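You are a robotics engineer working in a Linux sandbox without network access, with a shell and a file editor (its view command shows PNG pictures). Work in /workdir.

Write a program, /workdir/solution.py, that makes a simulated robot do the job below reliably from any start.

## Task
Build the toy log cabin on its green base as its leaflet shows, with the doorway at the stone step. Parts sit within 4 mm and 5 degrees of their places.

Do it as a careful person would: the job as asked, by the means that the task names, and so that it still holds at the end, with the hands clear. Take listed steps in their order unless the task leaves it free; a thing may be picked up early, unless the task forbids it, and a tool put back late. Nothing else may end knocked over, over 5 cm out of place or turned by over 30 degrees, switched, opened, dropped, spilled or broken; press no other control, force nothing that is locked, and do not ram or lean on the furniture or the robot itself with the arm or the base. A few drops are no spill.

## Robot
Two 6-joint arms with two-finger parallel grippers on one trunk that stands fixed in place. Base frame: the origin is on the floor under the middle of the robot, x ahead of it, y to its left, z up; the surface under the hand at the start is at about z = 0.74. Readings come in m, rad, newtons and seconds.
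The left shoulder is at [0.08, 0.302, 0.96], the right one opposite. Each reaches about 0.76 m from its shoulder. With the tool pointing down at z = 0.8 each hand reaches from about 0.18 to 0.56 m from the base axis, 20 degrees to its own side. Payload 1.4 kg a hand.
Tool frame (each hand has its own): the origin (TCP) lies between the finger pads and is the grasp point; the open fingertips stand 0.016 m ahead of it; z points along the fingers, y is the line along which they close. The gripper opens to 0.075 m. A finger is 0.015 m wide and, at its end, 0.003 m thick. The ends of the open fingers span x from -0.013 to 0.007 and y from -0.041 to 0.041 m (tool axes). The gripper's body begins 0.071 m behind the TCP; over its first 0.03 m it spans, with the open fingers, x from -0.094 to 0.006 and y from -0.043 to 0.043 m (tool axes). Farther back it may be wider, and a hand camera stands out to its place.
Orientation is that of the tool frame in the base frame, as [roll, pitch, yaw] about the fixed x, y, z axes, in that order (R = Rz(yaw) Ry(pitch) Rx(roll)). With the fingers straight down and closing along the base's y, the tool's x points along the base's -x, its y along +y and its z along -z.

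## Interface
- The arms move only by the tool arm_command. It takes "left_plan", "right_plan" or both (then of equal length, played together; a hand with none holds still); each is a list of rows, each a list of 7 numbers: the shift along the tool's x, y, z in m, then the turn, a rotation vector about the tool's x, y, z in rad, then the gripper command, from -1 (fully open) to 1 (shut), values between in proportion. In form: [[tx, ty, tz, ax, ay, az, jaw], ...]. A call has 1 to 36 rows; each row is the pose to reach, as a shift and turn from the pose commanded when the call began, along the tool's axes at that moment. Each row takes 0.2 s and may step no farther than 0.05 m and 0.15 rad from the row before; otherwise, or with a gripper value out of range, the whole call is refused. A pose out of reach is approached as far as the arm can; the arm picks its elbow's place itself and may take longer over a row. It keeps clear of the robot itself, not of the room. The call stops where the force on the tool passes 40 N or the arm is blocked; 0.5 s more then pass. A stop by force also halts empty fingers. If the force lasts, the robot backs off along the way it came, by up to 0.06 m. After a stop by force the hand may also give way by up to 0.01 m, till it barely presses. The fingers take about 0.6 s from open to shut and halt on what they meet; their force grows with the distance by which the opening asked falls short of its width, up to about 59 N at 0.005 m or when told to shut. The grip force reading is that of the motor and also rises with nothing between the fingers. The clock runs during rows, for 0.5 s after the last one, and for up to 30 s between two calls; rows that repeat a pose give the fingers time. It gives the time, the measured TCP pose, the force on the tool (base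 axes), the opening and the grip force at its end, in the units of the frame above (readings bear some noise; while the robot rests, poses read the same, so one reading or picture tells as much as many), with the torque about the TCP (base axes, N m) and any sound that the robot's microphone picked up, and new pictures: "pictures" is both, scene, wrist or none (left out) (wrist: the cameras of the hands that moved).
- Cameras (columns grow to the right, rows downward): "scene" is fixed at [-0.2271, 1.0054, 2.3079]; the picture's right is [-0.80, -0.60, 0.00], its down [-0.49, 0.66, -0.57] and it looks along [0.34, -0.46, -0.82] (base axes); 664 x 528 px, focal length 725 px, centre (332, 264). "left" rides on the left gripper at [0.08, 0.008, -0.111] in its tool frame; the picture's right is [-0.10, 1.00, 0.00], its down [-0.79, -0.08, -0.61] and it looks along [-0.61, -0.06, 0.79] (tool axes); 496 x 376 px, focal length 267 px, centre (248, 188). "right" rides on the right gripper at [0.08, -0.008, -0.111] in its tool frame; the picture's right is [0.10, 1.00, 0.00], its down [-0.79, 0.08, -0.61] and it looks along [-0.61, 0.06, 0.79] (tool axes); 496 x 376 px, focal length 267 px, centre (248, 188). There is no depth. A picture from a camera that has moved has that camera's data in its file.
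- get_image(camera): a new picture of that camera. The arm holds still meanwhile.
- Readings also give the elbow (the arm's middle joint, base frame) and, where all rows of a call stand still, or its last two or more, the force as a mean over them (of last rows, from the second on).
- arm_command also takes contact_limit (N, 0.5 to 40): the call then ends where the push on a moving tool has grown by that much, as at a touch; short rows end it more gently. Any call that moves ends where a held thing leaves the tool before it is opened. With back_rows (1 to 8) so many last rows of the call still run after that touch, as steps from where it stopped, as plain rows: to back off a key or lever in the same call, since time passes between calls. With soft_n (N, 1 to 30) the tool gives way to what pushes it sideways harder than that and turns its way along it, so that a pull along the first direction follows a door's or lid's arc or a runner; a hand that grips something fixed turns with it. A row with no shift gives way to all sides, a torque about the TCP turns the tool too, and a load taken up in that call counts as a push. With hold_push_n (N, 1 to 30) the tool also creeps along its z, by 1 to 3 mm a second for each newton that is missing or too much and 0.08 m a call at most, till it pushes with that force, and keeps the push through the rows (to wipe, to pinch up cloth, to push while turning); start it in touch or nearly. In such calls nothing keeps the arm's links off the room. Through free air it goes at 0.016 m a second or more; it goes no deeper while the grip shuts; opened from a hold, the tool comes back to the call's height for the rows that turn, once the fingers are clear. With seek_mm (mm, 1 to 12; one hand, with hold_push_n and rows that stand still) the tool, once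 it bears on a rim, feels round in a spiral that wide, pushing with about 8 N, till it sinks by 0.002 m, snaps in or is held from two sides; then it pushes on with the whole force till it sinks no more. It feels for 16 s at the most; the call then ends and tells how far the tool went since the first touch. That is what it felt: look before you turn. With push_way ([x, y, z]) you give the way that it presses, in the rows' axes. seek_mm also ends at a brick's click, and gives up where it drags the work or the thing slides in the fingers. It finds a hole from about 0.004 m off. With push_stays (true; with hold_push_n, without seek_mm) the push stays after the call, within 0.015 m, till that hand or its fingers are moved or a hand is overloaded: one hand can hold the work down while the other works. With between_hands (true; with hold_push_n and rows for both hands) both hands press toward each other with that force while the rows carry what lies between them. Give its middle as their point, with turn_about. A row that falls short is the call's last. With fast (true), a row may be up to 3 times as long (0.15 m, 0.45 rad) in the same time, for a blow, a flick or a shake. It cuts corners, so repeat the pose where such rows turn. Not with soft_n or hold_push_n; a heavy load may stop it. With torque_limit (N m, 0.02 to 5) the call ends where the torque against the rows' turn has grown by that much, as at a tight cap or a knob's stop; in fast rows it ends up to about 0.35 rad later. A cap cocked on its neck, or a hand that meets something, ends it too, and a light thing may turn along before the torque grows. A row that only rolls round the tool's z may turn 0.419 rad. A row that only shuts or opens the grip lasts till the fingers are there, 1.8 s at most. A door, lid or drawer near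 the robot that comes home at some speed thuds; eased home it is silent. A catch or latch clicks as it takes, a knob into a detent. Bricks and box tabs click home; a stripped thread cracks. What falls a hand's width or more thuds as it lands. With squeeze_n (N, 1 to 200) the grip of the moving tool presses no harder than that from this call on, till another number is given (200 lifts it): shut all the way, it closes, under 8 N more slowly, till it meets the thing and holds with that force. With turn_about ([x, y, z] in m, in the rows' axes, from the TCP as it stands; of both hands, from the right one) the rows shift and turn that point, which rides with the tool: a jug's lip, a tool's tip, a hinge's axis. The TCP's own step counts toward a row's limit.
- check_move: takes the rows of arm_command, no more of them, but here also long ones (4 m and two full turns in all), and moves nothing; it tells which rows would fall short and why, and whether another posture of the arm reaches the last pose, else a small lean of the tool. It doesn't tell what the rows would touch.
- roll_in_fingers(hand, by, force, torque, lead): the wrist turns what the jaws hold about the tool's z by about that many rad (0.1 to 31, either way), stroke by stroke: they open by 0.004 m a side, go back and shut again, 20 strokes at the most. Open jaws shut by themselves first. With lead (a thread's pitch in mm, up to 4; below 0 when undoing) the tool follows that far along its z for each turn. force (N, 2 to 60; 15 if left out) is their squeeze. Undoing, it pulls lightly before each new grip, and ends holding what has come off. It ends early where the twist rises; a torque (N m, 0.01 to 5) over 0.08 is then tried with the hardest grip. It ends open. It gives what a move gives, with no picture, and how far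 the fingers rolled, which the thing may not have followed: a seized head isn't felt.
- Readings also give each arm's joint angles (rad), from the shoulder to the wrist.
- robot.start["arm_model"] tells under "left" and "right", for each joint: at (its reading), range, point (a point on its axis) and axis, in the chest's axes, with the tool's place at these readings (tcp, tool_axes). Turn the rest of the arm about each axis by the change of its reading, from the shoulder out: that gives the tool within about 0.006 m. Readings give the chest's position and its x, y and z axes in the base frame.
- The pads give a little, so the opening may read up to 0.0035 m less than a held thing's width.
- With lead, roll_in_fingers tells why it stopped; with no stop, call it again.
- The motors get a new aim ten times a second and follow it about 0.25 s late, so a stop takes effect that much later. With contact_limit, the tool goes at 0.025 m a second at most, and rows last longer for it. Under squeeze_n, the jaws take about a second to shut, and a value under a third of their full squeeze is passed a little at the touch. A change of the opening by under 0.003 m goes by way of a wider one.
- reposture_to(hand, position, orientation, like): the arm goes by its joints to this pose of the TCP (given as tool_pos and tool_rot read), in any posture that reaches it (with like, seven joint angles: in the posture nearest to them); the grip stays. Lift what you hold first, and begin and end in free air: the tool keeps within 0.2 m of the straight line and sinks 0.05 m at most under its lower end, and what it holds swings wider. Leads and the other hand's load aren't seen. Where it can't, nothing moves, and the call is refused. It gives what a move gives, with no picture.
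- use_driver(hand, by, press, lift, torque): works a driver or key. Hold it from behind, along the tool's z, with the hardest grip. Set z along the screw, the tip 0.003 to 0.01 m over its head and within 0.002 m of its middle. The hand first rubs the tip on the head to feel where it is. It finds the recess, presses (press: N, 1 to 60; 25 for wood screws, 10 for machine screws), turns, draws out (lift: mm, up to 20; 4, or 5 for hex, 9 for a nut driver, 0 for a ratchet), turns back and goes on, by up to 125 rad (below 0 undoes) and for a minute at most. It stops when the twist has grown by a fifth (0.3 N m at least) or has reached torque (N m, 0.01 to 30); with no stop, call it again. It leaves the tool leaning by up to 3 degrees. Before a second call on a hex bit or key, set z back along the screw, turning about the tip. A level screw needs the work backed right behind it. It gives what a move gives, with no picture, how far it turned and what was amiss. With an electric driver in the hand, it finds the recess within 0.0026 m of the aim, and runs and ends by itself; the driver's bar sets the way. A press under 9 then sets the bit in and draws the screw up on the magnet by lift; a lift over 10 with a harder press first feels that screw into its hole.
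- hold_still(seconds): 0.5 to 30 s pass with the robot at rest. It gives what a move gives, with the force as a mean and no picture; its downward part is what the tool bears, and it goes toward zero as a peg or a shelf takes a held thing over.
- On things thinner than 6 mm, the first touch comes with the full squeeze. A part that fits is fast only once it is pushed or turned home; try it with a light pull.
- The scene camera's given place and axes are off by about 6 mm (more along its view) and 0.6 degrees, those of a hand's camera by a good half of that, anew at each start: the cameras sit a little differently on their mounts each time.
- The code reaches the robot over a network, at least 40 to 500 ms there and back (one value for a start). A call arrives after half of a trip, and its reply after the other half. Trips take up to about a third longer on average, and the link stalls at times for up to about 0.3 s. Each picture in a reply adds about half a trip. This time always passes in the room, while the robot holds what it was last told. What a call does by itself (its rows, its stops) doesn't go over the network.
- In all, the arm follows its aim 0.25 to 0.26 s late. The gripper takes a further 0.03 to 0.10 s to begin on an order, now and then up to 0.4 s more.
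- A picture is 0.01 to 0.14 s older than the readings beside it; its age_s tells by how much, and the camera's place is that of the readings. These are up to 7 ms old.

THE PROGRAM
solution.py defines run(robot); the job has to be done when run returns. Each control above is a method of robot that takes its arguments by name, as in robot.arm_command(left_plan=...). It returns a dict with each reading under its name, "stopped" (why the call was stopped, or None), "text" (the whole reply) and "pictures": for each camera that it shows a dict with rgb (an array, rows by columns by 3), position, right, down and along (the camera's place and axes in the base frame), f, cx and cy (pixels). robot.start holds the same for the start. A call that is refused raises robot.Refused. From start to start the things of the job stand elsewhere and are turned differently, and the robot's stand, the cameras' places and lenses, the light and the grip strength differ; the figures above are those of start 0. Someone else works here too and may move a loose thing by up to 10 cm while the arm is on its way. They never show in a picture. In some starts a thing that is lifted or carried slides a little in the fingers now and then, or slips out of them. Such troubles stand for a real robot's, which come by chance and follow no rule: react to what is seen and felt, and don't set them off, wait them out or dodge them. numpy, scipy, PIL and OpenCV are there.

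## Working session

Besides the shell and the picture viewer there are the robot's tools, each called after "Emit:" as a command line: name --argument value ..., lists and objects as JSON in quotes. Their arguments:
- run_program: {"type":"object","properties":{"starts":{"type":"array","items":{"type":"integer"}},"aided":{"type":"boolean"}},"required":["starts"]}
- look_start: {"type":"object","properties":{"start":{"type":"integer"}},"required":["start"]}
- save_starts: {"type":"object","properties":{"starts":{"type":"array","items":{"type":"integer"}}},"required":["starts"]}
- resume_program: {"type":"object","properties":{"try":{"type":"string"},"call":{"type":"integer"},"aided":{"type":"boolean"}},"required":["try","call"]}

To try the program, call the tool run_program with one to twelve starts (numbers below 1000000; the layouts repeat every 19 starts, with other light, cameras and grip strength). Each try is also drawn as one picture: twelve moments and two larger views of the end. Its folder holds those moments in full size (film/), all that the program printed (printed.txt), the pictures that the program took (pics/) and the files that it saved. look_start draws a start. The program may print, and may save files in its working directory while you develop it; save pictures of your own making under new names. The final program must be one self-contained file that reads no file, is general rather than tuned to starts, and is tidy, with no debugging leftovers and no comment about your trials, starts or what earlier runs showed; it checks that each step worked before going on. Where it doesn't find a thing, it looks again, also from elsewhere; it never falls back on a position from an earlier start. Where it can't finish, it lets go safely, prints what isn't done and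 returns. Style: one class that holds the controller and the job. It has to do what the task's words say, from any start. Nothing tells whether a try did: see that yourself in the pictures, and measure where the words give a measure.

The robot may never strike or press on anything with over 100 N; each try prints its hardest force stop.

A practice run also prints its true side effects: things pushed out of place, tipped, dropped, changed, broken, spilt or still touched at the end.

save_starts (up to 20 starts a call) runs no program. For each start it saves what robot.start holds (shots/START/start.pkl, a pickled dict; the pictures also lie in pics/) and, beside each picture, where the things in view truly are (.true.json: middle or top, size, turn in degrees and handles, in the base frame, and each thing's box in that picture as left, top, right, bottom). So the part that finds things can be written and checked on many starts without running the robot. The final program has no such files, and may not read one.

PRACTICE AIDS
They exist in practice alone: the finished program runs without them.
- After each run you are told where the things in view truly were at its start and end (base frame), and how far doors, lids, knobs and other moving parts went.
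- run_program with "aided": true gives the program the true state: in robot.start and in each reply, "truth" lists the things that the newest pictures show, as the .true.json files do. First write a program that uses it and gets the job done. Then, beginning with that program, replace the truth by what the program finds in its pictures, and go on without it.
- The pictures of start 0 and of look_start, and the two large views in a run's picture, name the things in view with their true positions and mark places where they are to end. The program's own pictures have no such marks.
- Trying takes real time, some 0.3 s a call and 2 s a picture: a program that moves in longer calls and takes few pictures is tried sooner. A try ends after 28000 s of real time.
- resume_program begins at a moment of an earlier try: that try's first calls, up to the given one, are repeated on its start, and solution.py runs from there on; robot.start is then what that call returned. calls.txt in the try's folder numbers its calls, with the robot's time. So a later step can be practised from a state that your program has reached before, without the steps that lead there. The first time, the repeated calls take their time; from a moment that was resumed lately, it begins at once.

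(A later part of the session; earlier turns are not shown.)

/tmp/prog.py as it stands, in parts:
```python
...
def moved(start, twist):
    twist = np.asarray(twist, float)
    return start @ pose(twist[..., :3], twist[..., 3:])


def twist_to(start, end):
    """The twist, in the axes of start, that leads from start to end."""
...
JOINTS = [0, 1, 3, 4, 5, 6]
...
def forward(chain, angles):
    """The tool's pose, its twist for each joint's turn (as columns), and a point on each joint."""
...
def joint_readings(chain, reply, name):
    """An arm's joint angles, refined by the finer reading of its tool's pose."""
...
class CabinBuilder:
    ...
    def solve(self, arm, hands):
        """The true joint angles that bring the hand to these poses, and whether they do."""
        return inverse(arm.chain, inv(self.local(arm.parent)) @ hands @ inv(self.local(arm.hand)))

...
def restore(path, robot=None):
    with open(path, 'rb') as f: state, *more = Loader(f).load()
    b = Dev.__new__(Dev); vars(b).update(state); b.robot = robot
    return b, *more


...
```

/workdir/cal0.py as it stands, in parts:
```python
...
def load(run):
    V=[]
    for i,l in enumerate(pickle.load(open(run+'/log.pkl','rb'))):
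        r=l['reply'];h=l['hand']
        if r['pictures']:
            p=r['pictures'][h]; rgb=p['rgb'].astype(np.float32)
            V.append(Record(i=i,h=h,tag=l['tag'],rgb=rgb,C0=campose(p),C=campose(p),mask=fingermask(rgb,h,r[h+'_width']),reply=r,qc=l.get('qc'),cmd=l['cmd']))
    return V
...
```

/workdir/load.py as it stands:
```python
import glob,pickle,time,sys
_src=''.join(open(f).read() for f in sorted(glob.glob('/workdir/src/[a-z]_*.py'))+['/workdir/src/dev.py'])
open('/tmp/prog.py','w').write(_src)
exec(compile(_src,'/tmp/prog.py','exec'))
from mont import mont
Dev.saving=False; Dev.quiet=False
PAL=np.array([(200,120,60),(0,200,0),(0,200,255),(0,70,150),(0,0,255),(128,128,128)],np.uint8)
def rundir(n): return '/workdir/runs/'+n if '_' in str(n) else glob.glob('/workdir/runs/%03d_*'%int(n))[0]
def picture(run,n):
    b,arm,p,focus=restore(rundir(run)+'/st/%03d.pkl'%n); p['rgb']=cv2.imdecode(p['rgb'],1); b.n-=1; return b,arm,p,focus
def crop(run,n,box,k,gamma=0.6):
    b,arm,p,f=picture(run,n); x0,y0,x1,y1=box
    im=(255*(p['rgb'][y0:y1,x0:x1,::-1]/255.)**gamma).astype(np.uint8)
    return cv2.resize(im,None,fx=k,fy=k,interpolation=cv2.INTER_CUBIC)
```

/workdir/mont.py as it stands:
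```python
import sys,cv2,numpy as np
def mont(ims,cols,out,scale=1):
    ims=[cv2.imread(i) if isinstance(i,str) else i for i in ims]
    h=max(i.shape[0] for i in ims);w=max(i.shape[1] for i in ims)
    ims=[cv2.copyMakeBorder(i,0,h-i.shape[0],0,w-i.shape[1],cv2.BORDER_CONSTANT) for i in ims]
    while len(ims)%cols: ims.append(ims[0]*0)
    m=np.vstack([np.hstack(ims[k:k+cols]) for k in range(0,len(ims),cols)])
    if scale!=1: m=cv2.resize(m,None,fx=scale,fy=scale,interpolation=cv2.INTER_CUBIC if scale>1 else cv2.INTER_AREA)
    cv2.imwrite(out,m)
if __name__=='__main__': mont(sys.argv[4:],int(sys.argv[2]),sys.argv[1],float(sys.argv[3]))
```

```bash
cd /workdir && cat > off0.py <<'E'
from load import *
def offsets(run,side):
    d=rundir(run); c=pickle.load(open(d+'/calls.pkl','rb')); b=restore(d+'/end.pkl')[0]
    arm=b.arms[side]; name=arm.name
    b0=restore(d+'/st/001.pkl')[0]
    start=pickle.load(open('shots/%d/start.pkl'%int(d.split('start')[-1]),'rb'))
    q=joint_readings(arm.chain,start,name); T=forward(arm.chain,q)[0]; out=[]
    for n,f,kw,r in c:
        if f=='arm_command' and name+'_plan' in kw:
            T=moved(T,kw[name+'_plan'][-1][:6])
            if r['stopped'] or 'out of reach' in r['text']: T=forward(arm.chain,joint_readings(arm.chain,r,name))[0]
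            q=joint_readings(arm.chain,r,name); raw=np.array(r[name+'_joint angles'])[JOINTS]
            qc=q.copy()
            for _ in range(4):
                t,J,_=forward(arm.chain,qc); qc=qc+np.linalg.solve(J,twist_to(t,T))
            out.append((n,q,(q-raw)*1e3,(qc-q)*1e3,len(kw[name+'_plan'])))
    return out
if __name__=='__main__':
    for n,q,a,e,k in offsets(sys.argv[1],int(sys.argv[2])):
        if int(sys.argv[3])<=n<=int(sys.argv[4]): print(n,k,np.array2string(q,precision=2),a,e)
E
python3 off0.py 013_start8 1 0 135; python3 off0.py 013_start8 1 255 300
```

```text
2 12 [-0.28 -0.08  1.98  1.23  1.59 -0.11] [ 0.5 -0.9  0.8  0.4  0.4  0.1] [  1.  -10.2  12.7 -19.1   3.  -17.5]
9 17 [ 0.89  0.38  1.66  1.03  1.52 -0.52] [-0.7  0.1  1.  -0.5  0.1  0.9] [ -2.1  22.3   3.8  -9.8 -12.9 -18.8]
10 18 [0.97 0.29 1.78 1.04 1.81 1.28] [ 0.5  0.5 -0.2 -0.8 -0.1  0.1] [ 10.1 -26.1  11.3  19.5  11.8  22. ]
11 11 [0.22 0.43 1.38 1.35 1.62 1.32] [ 0.1 -0.3  0.6  0.   0.5 -0.2] [  2.9  21.8 -21.3  16.3 -16.7  18.1]
12 12 [0.68 0.63 1.03 1.25 1.76 0.68] [ 0.1  0.7  0.5 -0.5  0.6 -0.1] [  1.   25.3 -25.6 -13.6  17.1 -20. ]
13 15 [-0.19 -0.18  2.04  1.23  1.53 -0.14] [-0.6 -1.3  0.2 -0.1 -0.8  1.3] [ -9.4 -14.6  20.6  13.8 -13.7 -21.1]
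14 9 [-0.12 -0.18  2.07  1.24  1.51 -0.59] [-0.8  0.2 -0.2  0.   1.2  0.7] [ 10.5 -15.6  18.   12.1 -12.6 -14.5]
15 9 [-0.26 -0.01  1.95  1.27  1.57 -0.03] [-0.2 -0.6  1.   0.1  0.2 -0.4] [ -4.3   8.8  12.9 -24.7  15.3  20.1]
19 17 [-0.14 -0.29  2.08  1.33  1.9   1.48] [ 0.3 -1.1  0.6  1.2 -0.2 -0.3] [  7.3 -12.9  14.8 -17.   18.   24.6]
20 27 [ 0.5  -0.12  2.13  1.26  1.71 -1.01] [ 0.5 -0.2 -1.2 -0.6 -0.6  0.7] [  6.8  17.6  12.7 -15.7 -14.6 -15.9]
21 9 [ 0.41  0.02  2.01  1.32  1.66 -0.57] [ 0.1 -0.6  0.6  1.  -0.3  0.1] [ -9.7  12.3 -20.9  18.8 -17.6  12. ]
22 24 [-0.12  0.07  1.95  1.19  1.38  1.51] [ 0.5  0.1 -0.6 -0.2  0.2 -0.3] [ -1.2  14.5 -19.7 -15.4 -12.7  20.3]
23 9 [ 0.39 -0.15  2.03  1.29  1.65  1.51] [ 0.6 -0.1  1.  -0.1 -0.5  0.1] [ 11.1 -17.1  18.6  14.3  15.8  20.1]
24 12 [0.41 0.17 1.84 1.35 1.48 0.45] [-0.3 -0.3  0.3 -0.1  0.6 -0.4] [  3.7  15.2 -20.8  18.6 -16.1 -16.6]
25 11 [-0.26 -0.02  1.93  1.28  1.57 -0.02] [-0.4 -0.7  0.5  0.3 -0.  -0.6] [ -5.4 -16.   23.  -25.9  12.2 -20.3]
31 13 [ 0.05 -0.48  2.19  1.17  2.1   1.07] [ 0.7 -0.8  0.4  0.2  0.3  0.9] [  5.6  -8.6  18.  -19.3  19.8  20.7]
32 24 [ 0.59  0.31  1.66  1.33  1.7  -0.92] [-0.3 -0.8  0.2 -0.8  0.8 -0.6] [  8.4  19.2 -21.7  16.1 -11.8  -8.8]
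33 12 [ 1.04  0.41  1.34  1.13  1.37 -0.44] [-0.3  0.4  1.2  0.6 -0.4  0.1] [  0.1  23.3 -20.7 -20.9 -13.6  12.2]
34 19 [-0.27 -0.03  1.94  1.27  1.57 -0.03] [-0.5  0.5  0.5 -0.2  0.4  0. ] [ -0.2 -12.9  13.5 -23.4  12.9  13.5]
64 15 [-0.28  0.38  1.4   1.33  1.9   1.32] [-0.2  0.3  0.4  0.5  0.5  0.7] [ -3.6  17.2 -30.6  14.   24.1  27.4]
65 24 [-0.6  -0.12  1.95  1.41  1.23 -1.59] [-0.1 -0.6  0.4 -0.4  0.9 -0.4] [ -4.4 -24.5  20.4  -1.7 -14.3  -9.7]
66 14 [-0.26 -0.01  1.93  1.28  1.56 -0.03] [ 0.7 -0.2 -0.3 -1.   0.4 -1. ] [  8.    9.8 -18.4 -28.9  25.7  32. ]
70 12 [-0.34  0.53  1.2   0.99  1.94  0.66] [-0.4 -1.1 -0.7 -1.1  0.6 -0.3] [ -9.2  25.5 -44.2 -19.4  26.   15.9]
71 17 [-0.67  0.09  1.81  1.28  1.49 -1.14] [-0.8  0.3  0.2 -0.   0.6  0. ] [ -7.9 -35.5  21.4   2.1 -17.3 -16.5]
72 8 [-0.26 -0.01  1.93  1.27  1.56 -0.05] [ 0.1  0.2  0.2 -0.2 -0.7 -0.2] [ 11.  -28.8  18.  -19.   26.3  42.3]
101 10 [-0.36  0.36  2.3   0.72  1.63 -0.27] [ 0.7 -0.5  0.2 -0.2 -0.  -0.6] [-10.9  18.3  -5.8 -24.3  20.7 -11.3]
102 6 [-0.37  0.48  2.3   0.59  1.64 -0.26] [ 0.5  0.6  0.5 -0.  -0.  -0.4] [-11.5  16.5  -3.3 -23.4  20.9  16.3]
103 2 [-0.36  0.48  2.3   0.6   1.64 -0.26] [ 0.4  0.2  0.1  0.1 -0.2  0.8] [-5.9 -4.6 -2.6 -0.1  2.2  0.8]
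104 6 [-0.36  0.37  2.28  0.75  1.62 -0.25] [ 0.5  1.1  0.8  0.6  0.8 -0.2] [ -1.  -24.6 -28.3  15.9  -6.4  16.3]
105 24 [0.86 1.06 0.96 1.43 1.47 1.  ] [ 0.1  0.6  0.4  0.2  0.4 -0. ] [-15.2  42.1 -45.5  -9.8  10.7  16.9]
106 5 [0.84 1.07 0.96 1.4  1.48 0.98] [ 1.2 -0.8 -0.   0.8 -1.1  0.4] [-18.7  37.3  -2.6 -20.1  37.5 -13.6]
107 2 [0.84 1.07 0.97 1.4  1.49 0.99] [-0.  -0.2  0.2  0.4 -0.9  0.7] [-19.2  41.3 -12.2   0.5  39.2  17.6]
108 2 [0.83 1.08 0.97 1.38 1.49 0.98] [ 0.8 -0.3 -0.4 -0.5  0.1  0.6] [-20.8  39.2  -6.4 -15.4  33.2 -13.7]
109 2 [0.83 1.07 0.98 1.38 1.49 0.98] [ 0.5 -0.3 -0.2 -0.   0.9 -0.2] [-20.   -2.  -15.2  -0.4  30.8  -0.2]
110 2 [0.84 1.07 0.98 1.38 1.49 0.99] [-0.9  0.6  0.6  0.9 -0.7  0.4] [ -6.6  -3.  -34.6   1.   38.5  19.4]
111 2 [0.83 1.07 0.98 1.37 1.48 0.98] [-0.3 -0.6  0.4  1.2  0.2  0.1] [-18.5  -4.8  -2.9 -17.2   6.1 -11.6]
112 2 [0.84 1.07 0.98 1.37 1.49 0.98] [0.4 0.  0.2 0.3 0.4 0.7] [-6.7 -2.7 -5.8  4.8 34.2 23. ]
113 1 [0.84 1.07 0.98 1.37 1.48 0.98] [-0.3  0.   0.6  1.1 -0.4  0.4] [-4.3 -3.  -3.4 -0.7  3.8  0.3]
114 2 [0.83 1.06 0.98 1.38 1.46 0.98] [ 1.  -0.4 -0.2  0.1 -0.9 -0. ] [-18.9 -26.3  -1.2  16.7   3.4 -12.8]
115 2 [0.84 1.06 0.99 1.38 1.47 0.99] [-1.1  0.9  0.5 -0.4  0.1  0.5] [ -7.9  45.8 -11.6   2.6  38.8  15.6]
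116 2 [0.83 1.06 0.99 1.37 1.47 0.98] [ 0.5 -0.8 -0.2  0.7 -1.2  0.2] [-23.   37.4  -1.4 -22.3   4.3 -20.6]
117 2 [0.84 1.06 0.99 1.37 1.48 0.99] [-0.2 -0.  -0.6  0.   0.3  0. ] [-5.3  0.2 -7.6  4.7 38.7 19.9]
118 2 [0.83 1.06 0.99 1.36 1.47 0.98] [ 0.6  1.2  0.3 -0.4 -0.1 -0.9] [-19.4  -6.2  -1.9 -17.3   8.4 -18.4]
119 2 [0.84 1.06 1.   1.36 1.48 0.98] [-0.1 -0.3  0.5  0.9  0.   0.6] [-7.2 -1.5 -8.2  0.8 36.3 -1.5]
120 2 [0.83 1.06 1.   1.36 1.47 0.98] [ 0.5  0.3  0.6  0.3  0.  -0.9] [-19.8  -5.6  -5.1  -1.5   7.    1.5]
121 1 [0.84 1.06 1.   1.36 1.47 0.98] [-0.1 -0.3  1.2  1.4 -0.  -0.4] [-7.4 -3.4 -3.5 -1.1  2.  -0.5]
122 2 [0.83 1.06 1.   1.35 1.46 0.98] [ 0.4 -0.2 -0.2  0.1 -1.7  0.4] [-21.   -4.2  -6.7 -12.7   4.7 -18.5]
123 2 [0.83 1.05 1.01 1.37 1.48 0.99] [ 1.   0.  -0.6 -0.4 -0.1 -0.2] [ -6.6 -32.   -4.6  13.7  34.3  18.1]
124 2 [0.83 1.06 1.01 1.35 1.47 0.98] [ 0.4 -0.6  0.4  0.1 -0.5 -0.7] [-19.7  -5.5  -6.  -13.5   6.4 -20.5]
125 2 [0.84 1.04 1.01 1.35 1.48 0.99] [ 1.4  0.8  0.5 -0.2  0.3 -0.9] [ -7.1 -22.   -5.1   2.2  36.5  20.7]
126 2 [0.83 1.05 1.02 1.35 1.47 0.98] [-0.5  0.2 -0.   0.4 -0.1  0.5] [-21.3  42.7 -16.4  -2.4   5.4 -20.7]
127 2 [0.84 1.04 1.03 1.34 1.48 0.99] [-0.4 -0.5  0.  -0.4 -0.7 -0.3] [ -6.1  -0.4  -8.1 -13.9  37.5  15.8]
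128 2 [0.83 1.04 1.03 1.34 1.47 0.98] [ 1.  -1.2  0.4  1.2 -0.9 -0.2] [-20.6  -5.3  -3.3 -16.2   3.1 -20.7]
129 1 [0.84 1.04 1.03 1.34 1.47 0.98] [-0.4 -0.8  0.   0.9  0.2  0.9] [-6.7 -2.3 -5.7  0.3  6.   0.9]
130 4 [0.84 1.03 1.03 1.35 1.46 0.98] [-0.2 -0.   0.1  0.4  0.  -0.1] [ -6.3 -22.9 -31.9  16.7   5.2   0.9]
131 2 [0.85 1.1  0.92 1.42 1.5  1.  ] [ 0.3  0.2 -0.1 -0.4 -0.6 -0.1] [ -8.5  41.8 -39.1  33.9  41.4  18.6]
132 2 [0.84 1.1  0.92 1.44 1.49 0.98] [ 0.7  0.3  0.9  0.6 -0.8 -0.2] [-20.4  -4.   -2.   14.8   5.2 -12.8]
133 2 [0.84 1.1  0.92 1.43 1.5  1.  ] [-0.3 -0.3 -0.3 -0.3  0.8 -0.1] [ -7.   -1.6  -6.8 -18.5  34.5  19.6]
134 2 [0.84 1.1  0.92 1.42 1.49 0.99] [-0.4 -0.4 -0.3  0.2 -0.1  0.1] [-20.6  -5.9  -0.  -17.6   3.9 -19.9]
135 2 [0.84 1.1  0.92 1.42 1.49 0.99] [ 1.  -1.   0.5  0.8 -0.1  0.4] [-20.5  -3.4  -3.8  -0.6   5.  -16.7]
255 4 [0.85 1.04 1.01 1.36 1.46 0.99] [-0.1  1.2  0.4 -0.1  0.8 -0.7] [ -5.5 -22.1 -34.1  21.    7.5   2.1]
256 26 [ 0.71  0.77  1.68  0.64  1.78 -1.32] [ 0.1 -0.2  0.7  0.2 -0.4  0.2] [-22.8  32.7  -3.1 -29.6  32.5 -31.4]
257 4 [ 0.71  0.78  1.68  0.58  1.78 -1.32] [-0.3  0.7  0.5 -1.  -0.9  0.4] [-21.3  37.4  -3.7 -29.9  28.4 -28.8]
258 2 [ 0.7   0.78  1.68  0.57  1.78 -1.32] [-1.1  1.2  0.  -0.4 -0.3  0.2] [-19.9  37.2  -2.5 -32.7  31.9 -27.6]
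259 1 [ 0.71  0.78  1.68  0.57  1.77 -1.32] [-0.6 -0.9 -0.1  0.5  0.1  0.7] [-6.5 -2.  -4.9  2.2  4.7 -0.5]
260 4 [ 0.72  0.8   1.68  0.57  1.77 -1.32] [-0.8 -0.4  0.4  0.5  0.4 -0.2] [-9.8 41.2 -3.5 -1.8  6.7 -1.1]
261 2 [ 0.72  0.8   1.68  0.57  1.76 -1.32] [-0.   0.  -0.  -0.4  0.6  0.2] [-9.8 44.1 -4.6  1.1  5.9 -0.4]
262 2 [ 0.73  0.8   1.68  0.57  1.75 -1.32] [ 0.3  0.5 -0.3 -0.2  1.   0.4] [-10.4  46.5  -5.7   0.    4.6  -0.2]
263 1 [ 0.73  0.79  1.68  0.57  1.75 -1.32] [ 0.9  0.8  0.8 -0.2  0.2  0.2] [-1.6 -2.3 -4.1  2.   0.8  0.3]
264 2 [ 0.75  0.79  1.68  0.57  1.75 -1.32] [ 0.2  0.4  0.9 -0.1  0.2  0.7] [-12.3  -3.6  -3.1  -0.1   5.   -0.6]
265 6 [ 0.76  0.7   1.71  0.64  1.75 -1.31] [-0.  -0.2 -0.1 -0.3  0.1 -0.4] [ -9.  -11.7  -1.5  14.1  28.7   8.2]
266 14 [ 0.78  0.54  1.55  0.93  1.48 -0.2 ] [ 0.5  0.3  1.   0.5 -0.3  0. ] [ -3.8 -20.1 -28.    8.9   4.8   7.9]
267 5 [ 0.87  0.2   2.01  0.79  1.5  -0.12] [ 0.2 -1.1 -0.3 -0.4  0.4  0.3] [ -9.7 -12.   19.4 -38.2  35.    7.1]
268 5 [1.03 0.54 1.54 0.92 1.52 0.04] [ 0.1  0.3  0.2 -0.4 -0.2 -0.5] [-11.8  40.  -26.1  12.8  35.4   4.9]
269 15 [-0.26 -0.01  1.94  1.29  1.57 -0.03] [-0.3  0.2  0.4  0.2  0.5 -0.4] [ -5.8 -21.5  11.5   2.2  21.2 -11. ]
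285 10 [-0.06  0.39  2.26  0.74  1.58 -0.07] [-0.2  0.2  0.4 -0.1  0.9 -0.5] [  4.6  23.  -10.5 -18.1  22.7  -5. ]
286 6 [-0.06  0.5   2.26  0.62  1.58 -0.06] [-0.9  0.2 -0.  -0.   0.6  0.1] [ -4.3  23.7  -7.7 -20.8  24.5  16.3]
287 2 [-0.06  0.5   2.27  0.62  1.58 -0.06] [ 1.6  0.3 -0.1 -0.6  0.6 -0.6] [ -4.5  -2.1 -10.    0.6   3.1   0.7]
288 6 [-0.05  0.38  2.26  0.76  1.57 -0.06] [-0.2  0.4  0.9  0.2  0.1 -0.5] [ -2.5 -16.1 -36.3  19.6  -2.2  18.1]
289 17 [0.62 0.62 1.77 0.95 1.4  0.76] [-0.1  0.3 -0.3  0.2  0.2 -0.7] [ -6.8  23.1   4.9 -22.8   7.   12.7]
290 4 [0.63 0.63 1.77 0.92 1.41 0.77] [ 0.2 -0.1  0.8  0.  -0.   0.9] [-10.4  31.1  -4.1 -22.3  36.6   6.8]
291 2 [0.63 0.63 1.77 0.91 1.42 0.76] [ 1.1 -0.6 -0.  -0.1  0.4  0.4] [-18.6  33.9  -2.2 -18.6  34.2 -23.9]
292 2 [0.62 0.63 1.77 0.91 1.41 0.75] [-0.4  0.6  0.3 -0.9 -0.5  0.9] [-24.4  37.4  -3.4  -3.1   2.9 -25.2]
293 2 [0.62 0.63 1.77 0.91 1.42 0.76] [-0.2  0.2  0.5 -0.5  0.2  1. ] [-22.4  35.9  -3.1  -0.3  34.7  11.4]
294 2 [0.62 0.64 1.77 0.91 1.42 0.76] [ 1.  -0.7 -0.4  0.5 -0.5  1.1] [-21.3  31.7  -4.2  -1.   35.1  -2.1]
295 2 [0.63 0.64 1.77 0.91 1.43 0.77] [-0.1 -0.6  0.2  0.7  0.2 -0. ] [-7.  -2.1 -4.5  1.8 38.7 12.9]
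296 2 [0.64 0.64 1.77 0.91 1.43 0.77] [ 0.4  1.3  0.9 -0.1 -1.2  0.3] [-6.5 -3.9 -3.7  0.8 36.6 12.7]
297 1 [0.64 0.64 1.77 0.91 1.43 0.77] [-0.4  1.   0.4 -0.4  0.7 -0.3] [-6.1 -3.7 -2.5 -1.7  4.1  0.7]
298 2 [0.62 0.64 1.78 0.91 1.42 0.76] [-0.1  0.1  0.1 -1.1  0.1  0.4] [-21.3  -5.1  -4.8   0.7   5.6 -22.9]
299 2 [0.62 0.64 1.78 0.91 1.42 0.75] [-0.4  0.1  1.1  0.2 -0.2  0.7] [-20.9  -4.   -3.9 -16.6   7.2 -21.4]
300 2 [0.62 0.64 1.78 0.91 1.41 0.74] [ 0.6 -0.3  0.1  0.   0.4 -0.3] [-22.1  -3.5  -7.   -1.8   4.5 -19.3]
```

```bash
cd /workdir && python3 off0.py 013_start8 0 56 98 | cut -c1-200 | awk '{print $1,$2,$(NF-6),$(NF-5),$(NF-4),$(NF-3),$(NF-2),$(NF-1),$NF}' | head -40; python3 - <<'E'
import pickle
c=pickle.load(open('/workdir/runs/013_start8/calls.pkl','rb'))
for n in (57,58): print(n,c[n-1][1],{k:v for k,v in c[n-1][2].items() if 'plan' not in k},c[n-1][3]['text'][:1100],'\n')
E
```

```text
56 6 [ -3. -24.5 -23.9 33.4 19.6 -14.3]
57 33 -0.2] [-0. 0. -0. 0. 0. -0.]
59 2 -1.2] [-0.4 -3.8 -3.3 1.1 -0.5 -0.2]
60 4 [ 8.3 -27. 18.9 -17.7 -19.4 18.6]
61 15 [ -5.5 -13.3 16.7 -17.3 18.2 -18.9]
62 9 [ -8.9 14.5 -22.2 -20.7 20. 14.3]
63 8 [ 9.2 15.9 -24.5 20.1 20.7 26.5]
67 6 [ 10.5 -14.5 13.8 -19.7 20.6 26.7]
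68 11 [ 7.9 32.5 -36.5 28.9 19.4 16.6]
69 11 -6.6 -28.2 22.3 16. -22.4 -21. ]
73 5 [ -6.4 17.9 -31.6 28.6 18.7 -18.8]
74 19 [ 6.8 17.9 11.5 -23.2 -19.1 16.1]
75 6 [ 7.3 21.3 15.8 -27.1 -2.2 1.7]
76 2 [ 2.5 17.4 -2.1 -0.4 -18.8 -15.2]
77 2 [ 0.5 -2.3 -2.8 0.2 -0.3 -0.4]
78 6 [ 5. -22.7 -19.6 23.9 -0.4 13.2]
79 20 [ 5.9 20.9 10.4 -23.6 -11.5 -9.8]
80 4 [ 1.8 24.9 -3.8 -20.8 -0.5 21.6]
81 1 0.5 -3.2 -3. 0.6 -0.5 -3. ]
82 4 -0.2] [-3.9 25. -2.5 0. -0.2 0.3]
83 1 -0.3] [-0.8 -2.6 -2.8 -1. -0. 0.1]
84 2 [ 1. -3.3 -2.7 1.6 1.4 0.7]
85 5 [ -4.5 -30. -19.4 16.2 -1.4 -13.6]
86 16 ] [-11.3 15.1 9. -17. 18.2 -13.6]
87 6 [ -8. 22.1 6.8 -15.8 0.9 20.3]
88 2 0.1] [-3. -3.6 -2.3 -1.8 -0.2 -2.1]
89 6 [ 4.2 -20.2 -20. 29.3 0.3 15.8]
90 17 [ 2.3 19.9 15.7 -22.2 -21.1 17.4]
91 2 [ 0.1 24.5 -3.5 -24. 16.4 -12.5]
92 2 0.5 -38.1 -2.6 -22.7 1.7 17. ]
93 1 ] [-0.3 -5.4 -2.8 -2.4 0.1 1.1]
94 2 [-1. 29.9 -3.4 1.2 0.3 -0. ]
95 2 -0.7] [-1.9 34.6 -2.9 0.1 0.1 0.7]
96 2 -0.1] [-2.1 36.3 -2.7 2.7 1.1 -0.6]
97 1 -0.4] [-0.2 -1.9 -2.8 -0.4 -0.2 0.3]
98 2 -0.1] [-1.4 -3.1 -3.5 0.5 0.1 -0.3]
57 arm_command {'pictures': 'wrist'} clock: 230.2
left_tool_pos: [0.3847, 0.2647, 0.9899]
left_tool_rot: [-2.744, -0.124, -2.918]
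left_contact_force: [1.3, -0.7, 0.6]
left_moment: [0.08, 0.01, 0.04]
left_width: 0.0
left_grasp_force: 36.6
left_joint angles: [-0.112, 0.419, 0.0, 1.356, 1.442, 1.161, 0.122]
left_elbow: [0.1855, 0.3149, 1.2015]
right_tool_pos: [0.2607, -0.3555, 0.9587]
right_tool_rot: [3.138, -0.042, 2.897]
right_contact_force: [1.3, -0.2, 0.4]
right_moment: [0.01, 0.01, 0.01]
right_width: 0.0751
right_grasp_force: 0.2
right_joint angles: [-0.267, -0.033, 0.0, 1.951, 1.265, 1.569, -0.023]
right_elbow: [0.0733, -0.3055, 1.2239]
left joints allow a turn about the tool's z of: [2.269, -1.92]
chest position: [0.0001, -0.0, 0.9601]
chest axes: [[1.0, 0.0, 0.0], [0.0, 1.0, 0.0001], [0.0, -0.0001, 1.0]]
heard: thud
stopped in row 22 (left hand): the held thing left the tool; the commanded pose is now the measured one 

58 reposture_to {'hand': 'left', 'position': [0.3847, 0.2647, 0.9899], 'orientation': [-2.744, -0.124, -2.918], 'like': [-0.112, 0.419, 0.0, 1.356, 1.442, 1.161, 0.122]} clock: 231.2
left_tool_pos: [0.3847, 0.2652, 0.9898]
left_tool_rot: [-2.742, -0.122, -2.922]
left_contact_force: [0.5, 0.3, -0.4]
left_moment: [-0.01, 0.02, 0.03]
left_width: 0.0
left_grasp_force: 37.6
left_joint angles: [-0.112, 0.419, 0.0, 1.356, 1.442, 1.161, 0.115]
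left_elbow: [0.1855, 0.3149, 1.2015]
right_tool_pos: [0.2607, -0.3555, 0.9587]
right_tool_rot: [3.138, -0.042, 2.897]
right_contact_force: [0.6, -0.1, 0.8]
right_moment: [-0.01, -0.01, -0.03]
right_width: 0.0751
right_grasp_force: 0.0
right_joint angles: [-0.267, -0.033, 0.0, 1.951, 1.265, 1.569, -0.023]
right_elbow: [0.0733, -0.3055, 1.2239]
chest position: [0.0001, -0.0, 0.9601]
chest axes: [[1.0, 0.0, 0.0], [0.0, 1.0, 0.0], [0.0, 0.0, 1.0]] 
```

```bash
cd /workdir && L() { awk -v a=$2 -v b=$3 '{split($1,x,"c"); if (x[2]>=a && x[2]<=b) print}' runs/$1/log.txt; }; L 013_start6 263 314 | cut -c1-170 | grep -v " miss "; python3 - <<'E'
import pickle
c=pickle.load(open('/workdir/runs/013_start6/calls.pkl','rb'))
for n in list(range(268,275))+list(range(303,314)):
    r=c[n-1][3]; print(n,c[n-1][1],r['right_tool_pos'],r['right_tool_rot'],r['right_joint angles'],r['right_contact_force'],'L',r['left_tool_pos'])
E
```

```text
c263 p124 drive 5 [-1 -1 -1  1  0 -1] [ -1.5 -14.4  10.2 -11.3   0.    0.3] 
c263 p125 fit han:0.77 bas:0.73 lon:0.89 lon:0.86 med:0.94 roo:0.97 rid:0.95 med:1.0 med:0.98/0.04 med:0.94 lon:0.98 sho:0.95/0.24 sho:0.89/0.07 sho:1.0/0.06 roo:0.95 lon
c263 p125 refit gable 0.78 [-2.3 -0.5  2.2 -0.4 -0.  -0.1]
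c263 p125 refit gable 0.76 [-2.3 -0.3  2.2 -0.2 -0.  -0. ]
c263 p125 refit gable 0.61 [-5.2 -0.3  5.  -0.2  0.3  0.1]
c263 p125 seen right 5.4s [ 0.4  0.5  0.4 -0.1  0.  -0. ]
c263 p125 seated gable [-2.5 -0.9 -0.3  0.   0.1 -0.2] [-0.181, -0.328] 0.78
c263 p125 plan gable right 2.7 [0.436, -0.555] (15, 0, 0, 20, 0, 0) seat 13
c263 p125 travel 27 72
c264 p125 drive 24 [-1  1  1 -1 -1 -1] [-13.2  -1.   21.8 -10.5  -5.4 -12.7] 
c264 p126 fit han:0.72 bas:0.22/0.14 roo:0.9 roo:0.84 gab:0.93
c264 p126 seen right 0.6s [-0.5  0.   0.8 -0.1 -0.4  0.2]
c265 p126 drive 7 [ 1  1  1 -1  1  1] [ -3.9 -12.5  15.7  -8.1  -3.7   4.7] 
c266 p126 drive 2 [ 0  0  1 -1 -1 -1] [ 0.  -0.  -1.9 14.4  3.2 -3.8] 
c267 p126 gripped 17.3 of 17.8
c268 p126 drive 6 [ 1 -1 -1  1  0  1] [ 2.6 -4.5 11.1 -4.  -0.  -2.3] 
c268 p127 fit han:0.51 bas:0.35/0.16 roo:0.92 roo:0.86 gab:0.79
c268 p127 seen right 0.4s [-0.2 -0.3 -0.5  0.1  0.1 -0.1] held [-0.8 -0.1  0.3 -0.2  0.3  0. ]
c268 p127 travel 27 19
c269 p127 STOP stopped in row 24 (right hand): the force on the tool passed its limit at 40 N (the readings are from after the stop); the commanded pose is now the measur
c270 p127 drive 30 [ 1  1  1 -1  1  1] [ -76.8  -37.8 -365.5  312.2  -26.8 -112.9] True
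c271 p128 fit han:0.31 bas:0.19 med:0.46 rid:0.21/0.87 med:1.0 med:1.0 med:0.74 lon:0.17/0.23 sho:0.9/0.25 sho:0.74 sho:0.88/0.16 roo:0.43/0.77 chi:0.5/0.93 sho:0.71 gab:
c271 p128 forget ridge beam
c271 p128 forget roof panel
c271 p128 forget chimney
c271 p128 seen right 1.8s [ 1.3 -0.8  0.3  0.3  0.3 -0.1] held [-0.4  0.1  0.1 -0.2  0.  -0. ]
c272 p128 STOP stopped in row 4 (right hand): the force on the tool passed its limit at 40 N (the readings are from after the stop); the commanded pose is now the measure
c273 p128 drive 4 [ 0  1 -1  1  0  0] [ -0.   13.7  91.  -26.2  -0.   -0. ] True
c274 p129 fit han:0.63 bas:0.38 med:0.93 med:1.0 med:1.0 med:0.9 lon:0.93 sho:1.0 sho:1.0 sho:0.91 sho:0.91 gab:0.41 gab:0.48
c274 p129 refit gable 0.31 [-0.   0.  -0.8 -0.1  1.3  0.1]
c274 p129 refit gable 0.48 [-1.4 -0.   0.6  0.   0.5  0.2]
c274 p129 refit gable 0.22 [-2.9 -0.1 -0.1 -0.1  2.4  0.3]
c274 p129 refit gable 0.06 [ 4.3 -0.1  2.7 -0.2  1.9  0.2]
c274 p129 refit gable 0.07 [ 2.8 -0.2  4.1 -0.   0.7  0.1]
c274 p129 refit gable 0.53 [-10.   -0.1  -2.7   0.1   0.8   0.3]
c274 p129 refit gable 0.12 [11.2  0.4  1.8 -0.5  3.7  0.7]
c274 p129 seen right 4.8s [ 5.2 -1.8  1.9  0.1  1.3 -0.1] held [-0.4  0.1  0.1 -0.1  0.1 -0. ]
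c274 p129 travel 3 0
c275 p129 drive 6 [ 1  1  1 -1  1  1] [ 2.6 64.2 -6.8 10.6 -4.7 -2.2] 
c275 p130 fit han:0.55 bas:0.06/0.07 lon:0.2 lon:0.15/0.1 med:1.0 med:0.71 med:0.3 med:0.58 lon:0.23/0.39 sho:0.28/0.08 sho:0.39 sho:0.45 lon:0.02/0.32 sho:0.25/0.06 gab:
c275 p130 seen right 3.0s [ 0.2 -0.7  0.3  0.   0.1 -0.1] held [-0.6  0.   0.  -0.3  0.3 -0.2]
c276 p130 drive 5 [ 0 -1  1 -1  1  0] [ -0.   16.4 -10.8   9.9  -5.    0. ] 
c277 p130 drive 2 [ 0 -1  0  0  1  0] [-0.   7.1  0.  -0.   0.2 -0. ] 
c278 p130 drive 2 [ 0 -1  0 -1  0  0] [ 0.   8.8 -0.   2.9 -0.  -0. ] 
c279 p130 drive 2 [ 0 -1  0  0  0  1] [-0.  5. -0.  0. -0.  0.] 
c280 p130 drive 1 [0 0 0 0 0 0] [ 0.  0.  0. -0.  0. -0.] 
c280 p131 fit han:0.61 bas:0.49 lon:1.0 lon:1.0 med:1.0 med:0.86 med:0.39 med:0.97 lon:0.98 sho:0.99 sho:1.0 sho:0.89 lon:0.82 sho:0.81 gab:0.39 gab:0.69
c280 p131 seen right 1.1s [-1.1  0.6 -2.5 -0.2 -0.2 -0.3] held [-0.5  0.1  0.1 -0.2  0.6 -0.3]
c281 p131 drive 2 [0 1 0 0 0 0] [ 0.  -4.7 -0.  -0.  -0.   0. ] 
c282 p131 drive 2 [0 1 0 0 0 0] [-0.  -2.8 -0.  -0.  -0.   0. ] 
c283 p131 drive 1 [0 0 0 0 0 0] [ 0.  0. -0.  0.  0. -0.] 
c283 p132 fit han:0.58 bas:0.46 lon:1.0 lon:0.87 med:0.96 med:0.97 med:1.0 med:0.94 lon:0.92/0.08 sho:0.99 sho:0.92/0.29 sho:0.9 lon:0.82 sho:0.97/0.23 gab:0.27 gab:0.69
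c283 p132 seen right 1.0s [-0.  -0.6  0.8 -0.   0.1  0.3] held [-0.5  0.1  0.1 -0.2  0.5 -0.3]
c283 p132 lower [ 0.6  0.3 -0.8 -0.5  0.7 -0.1] 0.69
c285 p132 drive 7 [-1  1 -1  1 -1 -1] [ -2.   14.8 -15.5   0.3  -1.2  -0.2] 
c285 p133 fit han:0.68 bas:0.46 lon:1.0 med:1.0 med:0.97 med:1.0 med:0.93 lon:0.9/0.04 sho:0.97 sho:0.9/0.27 sho:0.88 lon:0.84 sho:1.0/0.2 gab:0.53 gab:0.87
c285 p133 new chimney 0.78 0.79 0
c285 p133 seen right 1.3s [ 5.5 -1.8  1.7  0.4  1.2 -0.2]
c285 p133 seated gable [-1.1  0.9 -0.5 -0.2  0.5  0. ] [-0.161, -0.792] 0.87
c285 p133 travel 5 0
c286 p133 drive 10 [-1 -1  1  1 -1 -1] [ -2.7   1.9 -10.2   7.9   3.2   5.9] 
c286 p134 fit han:0.63 bas:0.65 lon:0.79 lon:0.48 med:0.91 med:1.0 med:0.99/0.11 med:0.55 lon:0.88 sho:0.94/0.09 sho:0.92/0.12 sho:1.0 lon:0.62 sho:0.95 gab:0.89 gab:0.8 
c286 p134 seen right 1.6s [ 3.3  2.1  1.8 -0.4  0.9 -0.1]
c286 p134 seated gable [-1.7 -0.5  0.7 -0.6  1.1  0.3] [1.405, -0.068] 0.89
c286 p134 survey 209 16
c286 p134 travel 1 0
c287 p134 drive 12 [-1 -1  1 -1 -1 -1] [ 2.  -2.9 -3.3 -4.3  6.  -0.2] 
c287 p135 fit han:0.57 bas:0.39 lon:1.0 lon:1.0 med:0.98 roo:0.95 med:0.98 med:0.99/0.04 med:0.93 lon:0.7 sho:1.0 sho:1.0/0.06 sho:1.0 lon:0.62 sho:0.99 gab:0.61 gab:0.67
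c287 p135 new roof panel 0.95 0.96 0
c287 p135 seen right 1.5s [-4.  -2.9 -3.9  0.7 -1.   0. ]
c287 p135 survey 69 17
c287 p135 travel 1 0
c288 p135 drive 12 [ 1  1 -1  1  1  1] [ 7.1  0.7 -6.9  0.5 -1.2  2.2] 
c288 p136 fit han:0.27 bas:1.0 roo:0.95 med:1.0 med:1.0 lon:0.98 sho:1.0 sho:1.0 gab:0.6 roo:0.97
c288 p136 new ridge beam 0.95 0.98 0
c288 p136 seen right 1.0s [-0.4  0.4 -1.7 -0.1 -0.1  0.2]
c288 p136 plan ridge beam right 14.0 [0.713, -0.055] (-74, 0, 0, 45, 0, -15) [0.43, -0.32]
c288 p136 travel 1 0
c289 p136 drive 16 [-1  1  1 -1 -1 -1] [-0.5 32.5 -2.9  3.2  2.4 -0.4] 
c289 p137 fit han:0.16 bas:0.1 med:0.16/0.39 chi:0.69/0.22 rid:0.56
c289 p137 refit base 0.03 [28.9 -6.1  0.   0.   0.  -0.5]
c289 p137 refit base 0.51 [ 2.8 -6.1 -0.   0.  -0.  -0.5]
c289 p137 refit base 0.46 [ 2.7 -6.1 -0.   0.  -0.  -0.5]
c289 p137 refit base 0.5 [ 3.  -6.2 -0.   0.  -0.  -0.6]
c289 p137 forget chimney
c289 p137 seen right 1.7s [ 0.3  4.3  0.2 -0.8  0.1  0.4]
c290 p137 drive 5 [ 0  0 -1  1  1 -1] [  0.   -0.  -13.2   1.7  -1.7  -2.4] 
c291 p137 drive 5 [ 0  0  1 -1  0  1] [ 0.   0.   4.4 -4.2 -0.   2.1] 
c292 p137 drive 5 [ 0  0 -1  1 -1 -1] [ -0.   -0.  -27.9  20.1   0.3  -3. ] 
c293 p137 drive 4 [ 0  0  1 -1  0  1] [  0.    0.  -15.9   9.3   0.   -3.1] 
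c294 p137 drive 1 [0 0 0 0 0 0] [-0.  0. -0.  0. -0. -0.] 
c294 p138 fit han:0.1 bas:0.25 med:0.18/0.34 gab:0.12 rid:0.56
c294 p138 refit base 0.02 [11.8 -1.3 -0.   0.   0.   0.1]
c294 p138 refit base 0.35 [ 0.1 -1.3 -0.   0.  -0.   0.2]
c294 p138 refit base 0.35 [-0.1 -1.2 -0.   0.  -0.   0.3]
c294 p138 refit base 0.35 [ 0.2 -1.2 -0.   0.  -0.   0.3]
c294 p138 refit ridge beam 0.58 [ 0.8 -0.2 -0.1 -0.1  0.   0. ]
c294 p138 refit ridge beam 0.58 [ 0.4 -0.2 -0.  -0.1  0.   0. ]
c294 p138 refit ridge beam 0.58 [-0.3 -0.2 -0.  -0.1  0.  -0.1]
c294 p138 refit ridge beam 0.58 [ 1.  -0.2 -0.1 -0.1  0.   0.1]
c294 p138 seen right 2.5s [ 2.6  4.2  1.6 -0.8  0.4  0.3]
c295 p138 drive 4 [ 0 -1  0 -1  1 -1] [ 0.   8.1 -0.   0.1 -0.2  2.2] 
c296 p138 drive 1 [0 0 0 0 0 0] [-0.  0. -0. -0. -0.  0.] 
c296 p139 fit han:0.08 bas:0.85 gab:0.08 rid:0.54
c296 p139 seen right 0.5s [ 1.4 -0.1 -1.4  0.   0.4  0.2]
c297 p139 drive 6 [ 0  0  1 -1 -1  1] [ 0.   0.  -4.1  7.4 -5.5  4.5] 
c298 p139 drive 4 [ 0  0 -1  1 -1 -1] [ -0.   -0.    9.5 -17.3  -0.1  -1. ] 
c299 p139 drive 5 [ 0  0  1 -1  0  1] [0.  0.  8.8 0.7 0.  2.6] 
c300 p139 drive 4 [ 0  0 -1  1 -1 -1] [-0.  -0.  -2.9  2.2 -0.9  1.3] 
c301 p139 drive 5 [ 0  0  1 -1 -1  1] [-0.   0.   7.8 -3.9  4.3  1. ] 
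c301 p139 survey 180 17
c301 p139 travel 1 0
c302 p139 drive 20 [-1 -1  1  1  1  1] [ -5.6  -2.8  -8.5   5.4  -7.2 -11.7] 
c302 p139 travel 1 0
c303 p139 drive 12 [ 1  1 -1 -1  1  1] [  9.1  -9.8  23.  -38.  -11.3  -2.1] 
c303 p140 fit han:0.75 rid:1.0
c303 p140 new chimney 0.92 0.91 0
c303 p140 seen left 0.6s [-0.7 -0.6 -0.4  0.2 -0.1 -0.1]
c303 p140 plan ridge beam right 10.2 [0.714, -0.055] (-14, 0, 0, 50, 0, -30) seat 14
c303 p140 travel 1 0
c304 p140 drive 11 [-1 -1  1  1 -1 -1] [ -0.2   3.8  12.2 -28.9 -11.7  -7.3] 
c304 p140 travel 1 0
c305 p140 drive 20 [ 1  1  1 -1 -1 -1] [  6.2   0.3  17.8 -35.3   4.6  -9.7] 
c305 p141 fit han:0.27 bas:0.0 rid:0.01/0.99
c305 p141 refit ridge beam 0.07 [ 96.2 -50.4   0.    0.    0.  -25.6]
c305 p141 refit ridge beam 0.01 [ 0.  -0.2  0.   0.   0.   0. ]
c305 p141 refit ridge beam 0.01 [-5.7 -0.9 -0.  -0.   0.   0. ]
c305 p141 refit ridge beam 0.01 [ 5.2 -0.1  0.   0.   0.   0.2]
c305 p141 forget ridge beam
c305 p141 seen right 1.2s [ 0. -0. -0. -0. -0. -0.]
c305 p141 survey 143 17
c305 p141 travel 3 0
c306 p141 STOP stopped in row 5 (right hand): the force on the tool passed its limit at 40 N (the readings are from after the stop); the commanded pose is now the measure
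c307 p141 drive 17 [ 1 -1  1  1  1  1] [ -149.8   549.1  -157.9  -939.6  -516.3 -1163.6] True
c308 p142 fit han:0.32 bas:0.04 chi:0.7/0.18
c308 p142 refit base 0.22 [-3.1 -5.  -0.   0.  -0.   0.8]
c308 p142 refit base 0.01 [-0.8  1.  -0.   0.   0.   0.3]
c308 p142 refit base 0.01 [-4.4  0.3 -0.   0.  -0.   0.1]
c308 p142 refit base 0.01 [ 3.6  1.  -0.   0.   0.   0.2]
c308 p142 forget chimney
c308 p142 seen right 1.2s [ 1.7  1.3  0.7 -0.2  0.3 -0.1]
c308 p142 survey 222 16
c308 p142 travel 1 0
c309 p142 STOP stopped in row 5 (right hand): the force on the tool passed its limit at 40 N (the readings are from after the stop); the commanded pose is now the measure
c310 p142 drive 19 [-1 -1  1  1  1  1] [  584.2  1372.9 -1418.1  -677.1  -244.8  -104.6] True
c310 p142 travel 1 0
c311 p142 drive 12 [ 1  1 -1  1  1  1] [ -0.5  29.3 -36.7 -14.9  11.5 -11.1] 
c311 p143 fit han:0.7 bas:1.0 gab:0.99
c311 p143 new chimney 0.95 0.92 0
c311 p143 seen left 0.5s [-3.   1.3 -0.1 -0.1 -0.4 -0.6]
c311 p143 survey 91 17
c311 p143 travel 1 0
c312 p143 STOP None ['left hand out of reach, approached as far as the arm can: row 13 (row 13: the arm would meet the other arm; short by 0.018 m and 0.105 rad)']
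c312 p143 drive 15 [ 1  1 -1  1 -1 -1] [-36.1  -3.   52.  -53.   42.7  53.7] True
c312 p144 fit han:0.21 bas:0.92 lon:1.0 lon:1.0 med:1.0 roo:0.71 med:0.94 med:0.84 lon:0.99 sho:0.98/0.08 sho:1.0 sho:0.93 lon:0.72 sho:1.0 gab:0.65 gab:0.76 roo:0.85
c312 p144 new medium log 0.83 0.61 0
c312 p144 new roof panel 0.98 0.97 1
c312 p144 seen left 1.7s [ 1.3  4.5  0.4 -0.   0.2  0.4]
c312 p144 survey 87 17
c312 p144 travel 1 0
c313 p144 drive 19 [-1 -1  1  1  1  1] [-14.7  25.9 -35.   15.8  -4.  -50.1] 
c313 p145 fit han:0.73 bas:1.0 chi:1.0/0.08
c313 p145 seen left 0.4s [ 0.2 -0.5 -0.5  0.1  0.1 -0.2]
c313 p145 survey 71 17
c313 p145 travel 1 0
c314 p145 drive 13 [ 1  1 -1  1 -1 -1] [-16.2  11.1  -2.6  21.7  -3.9 -41.3] 
c314 p146 fit han:0.79 bas:0.76 lon:0.96 med:0.85
c314 p146 seen left 0.6s [-3.1  1.1 -0.9 -0.1 -0.8 -0.4]
c314 p146 survey 53 17
c314 p146 travel 1 0
268 arm_command [0.4675, -0.5558, 0.8195] [-3.014, 0.388, -2.47] [-0.59, 0.754, 0.0, 1.429, 0.707, 1.248, -1.196] [0.0, -0.2, -6.1] L [0.2577, 0.3617, 0.9517]
269 arm_command [0.5099, 0.0008, 0.9756] [3.115, 0.485, -2.794] [0.599, 0.955, 0.0, 0.464, 1.244, 1.662, 0.223] [13.3, 9.4, 3.5] L [0.258, 0.3615, 0.9514]
270 reposture_to [0.5153, -0.0002, 0.9915] [3.108, 0.532, -2.794] [0.593, 0.925, 0.0, 0.469, 1.22, 1.662, 0.211] [-13.2, -9.1, -6.5] L [0.2581, 0.3614, 0.9514]Traceback (most recent call last):
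  File "<stdin>", line 4, in <module>
KeyError: 'right_tool_pos'
```

View /workdir/runs/013_start6/film.png

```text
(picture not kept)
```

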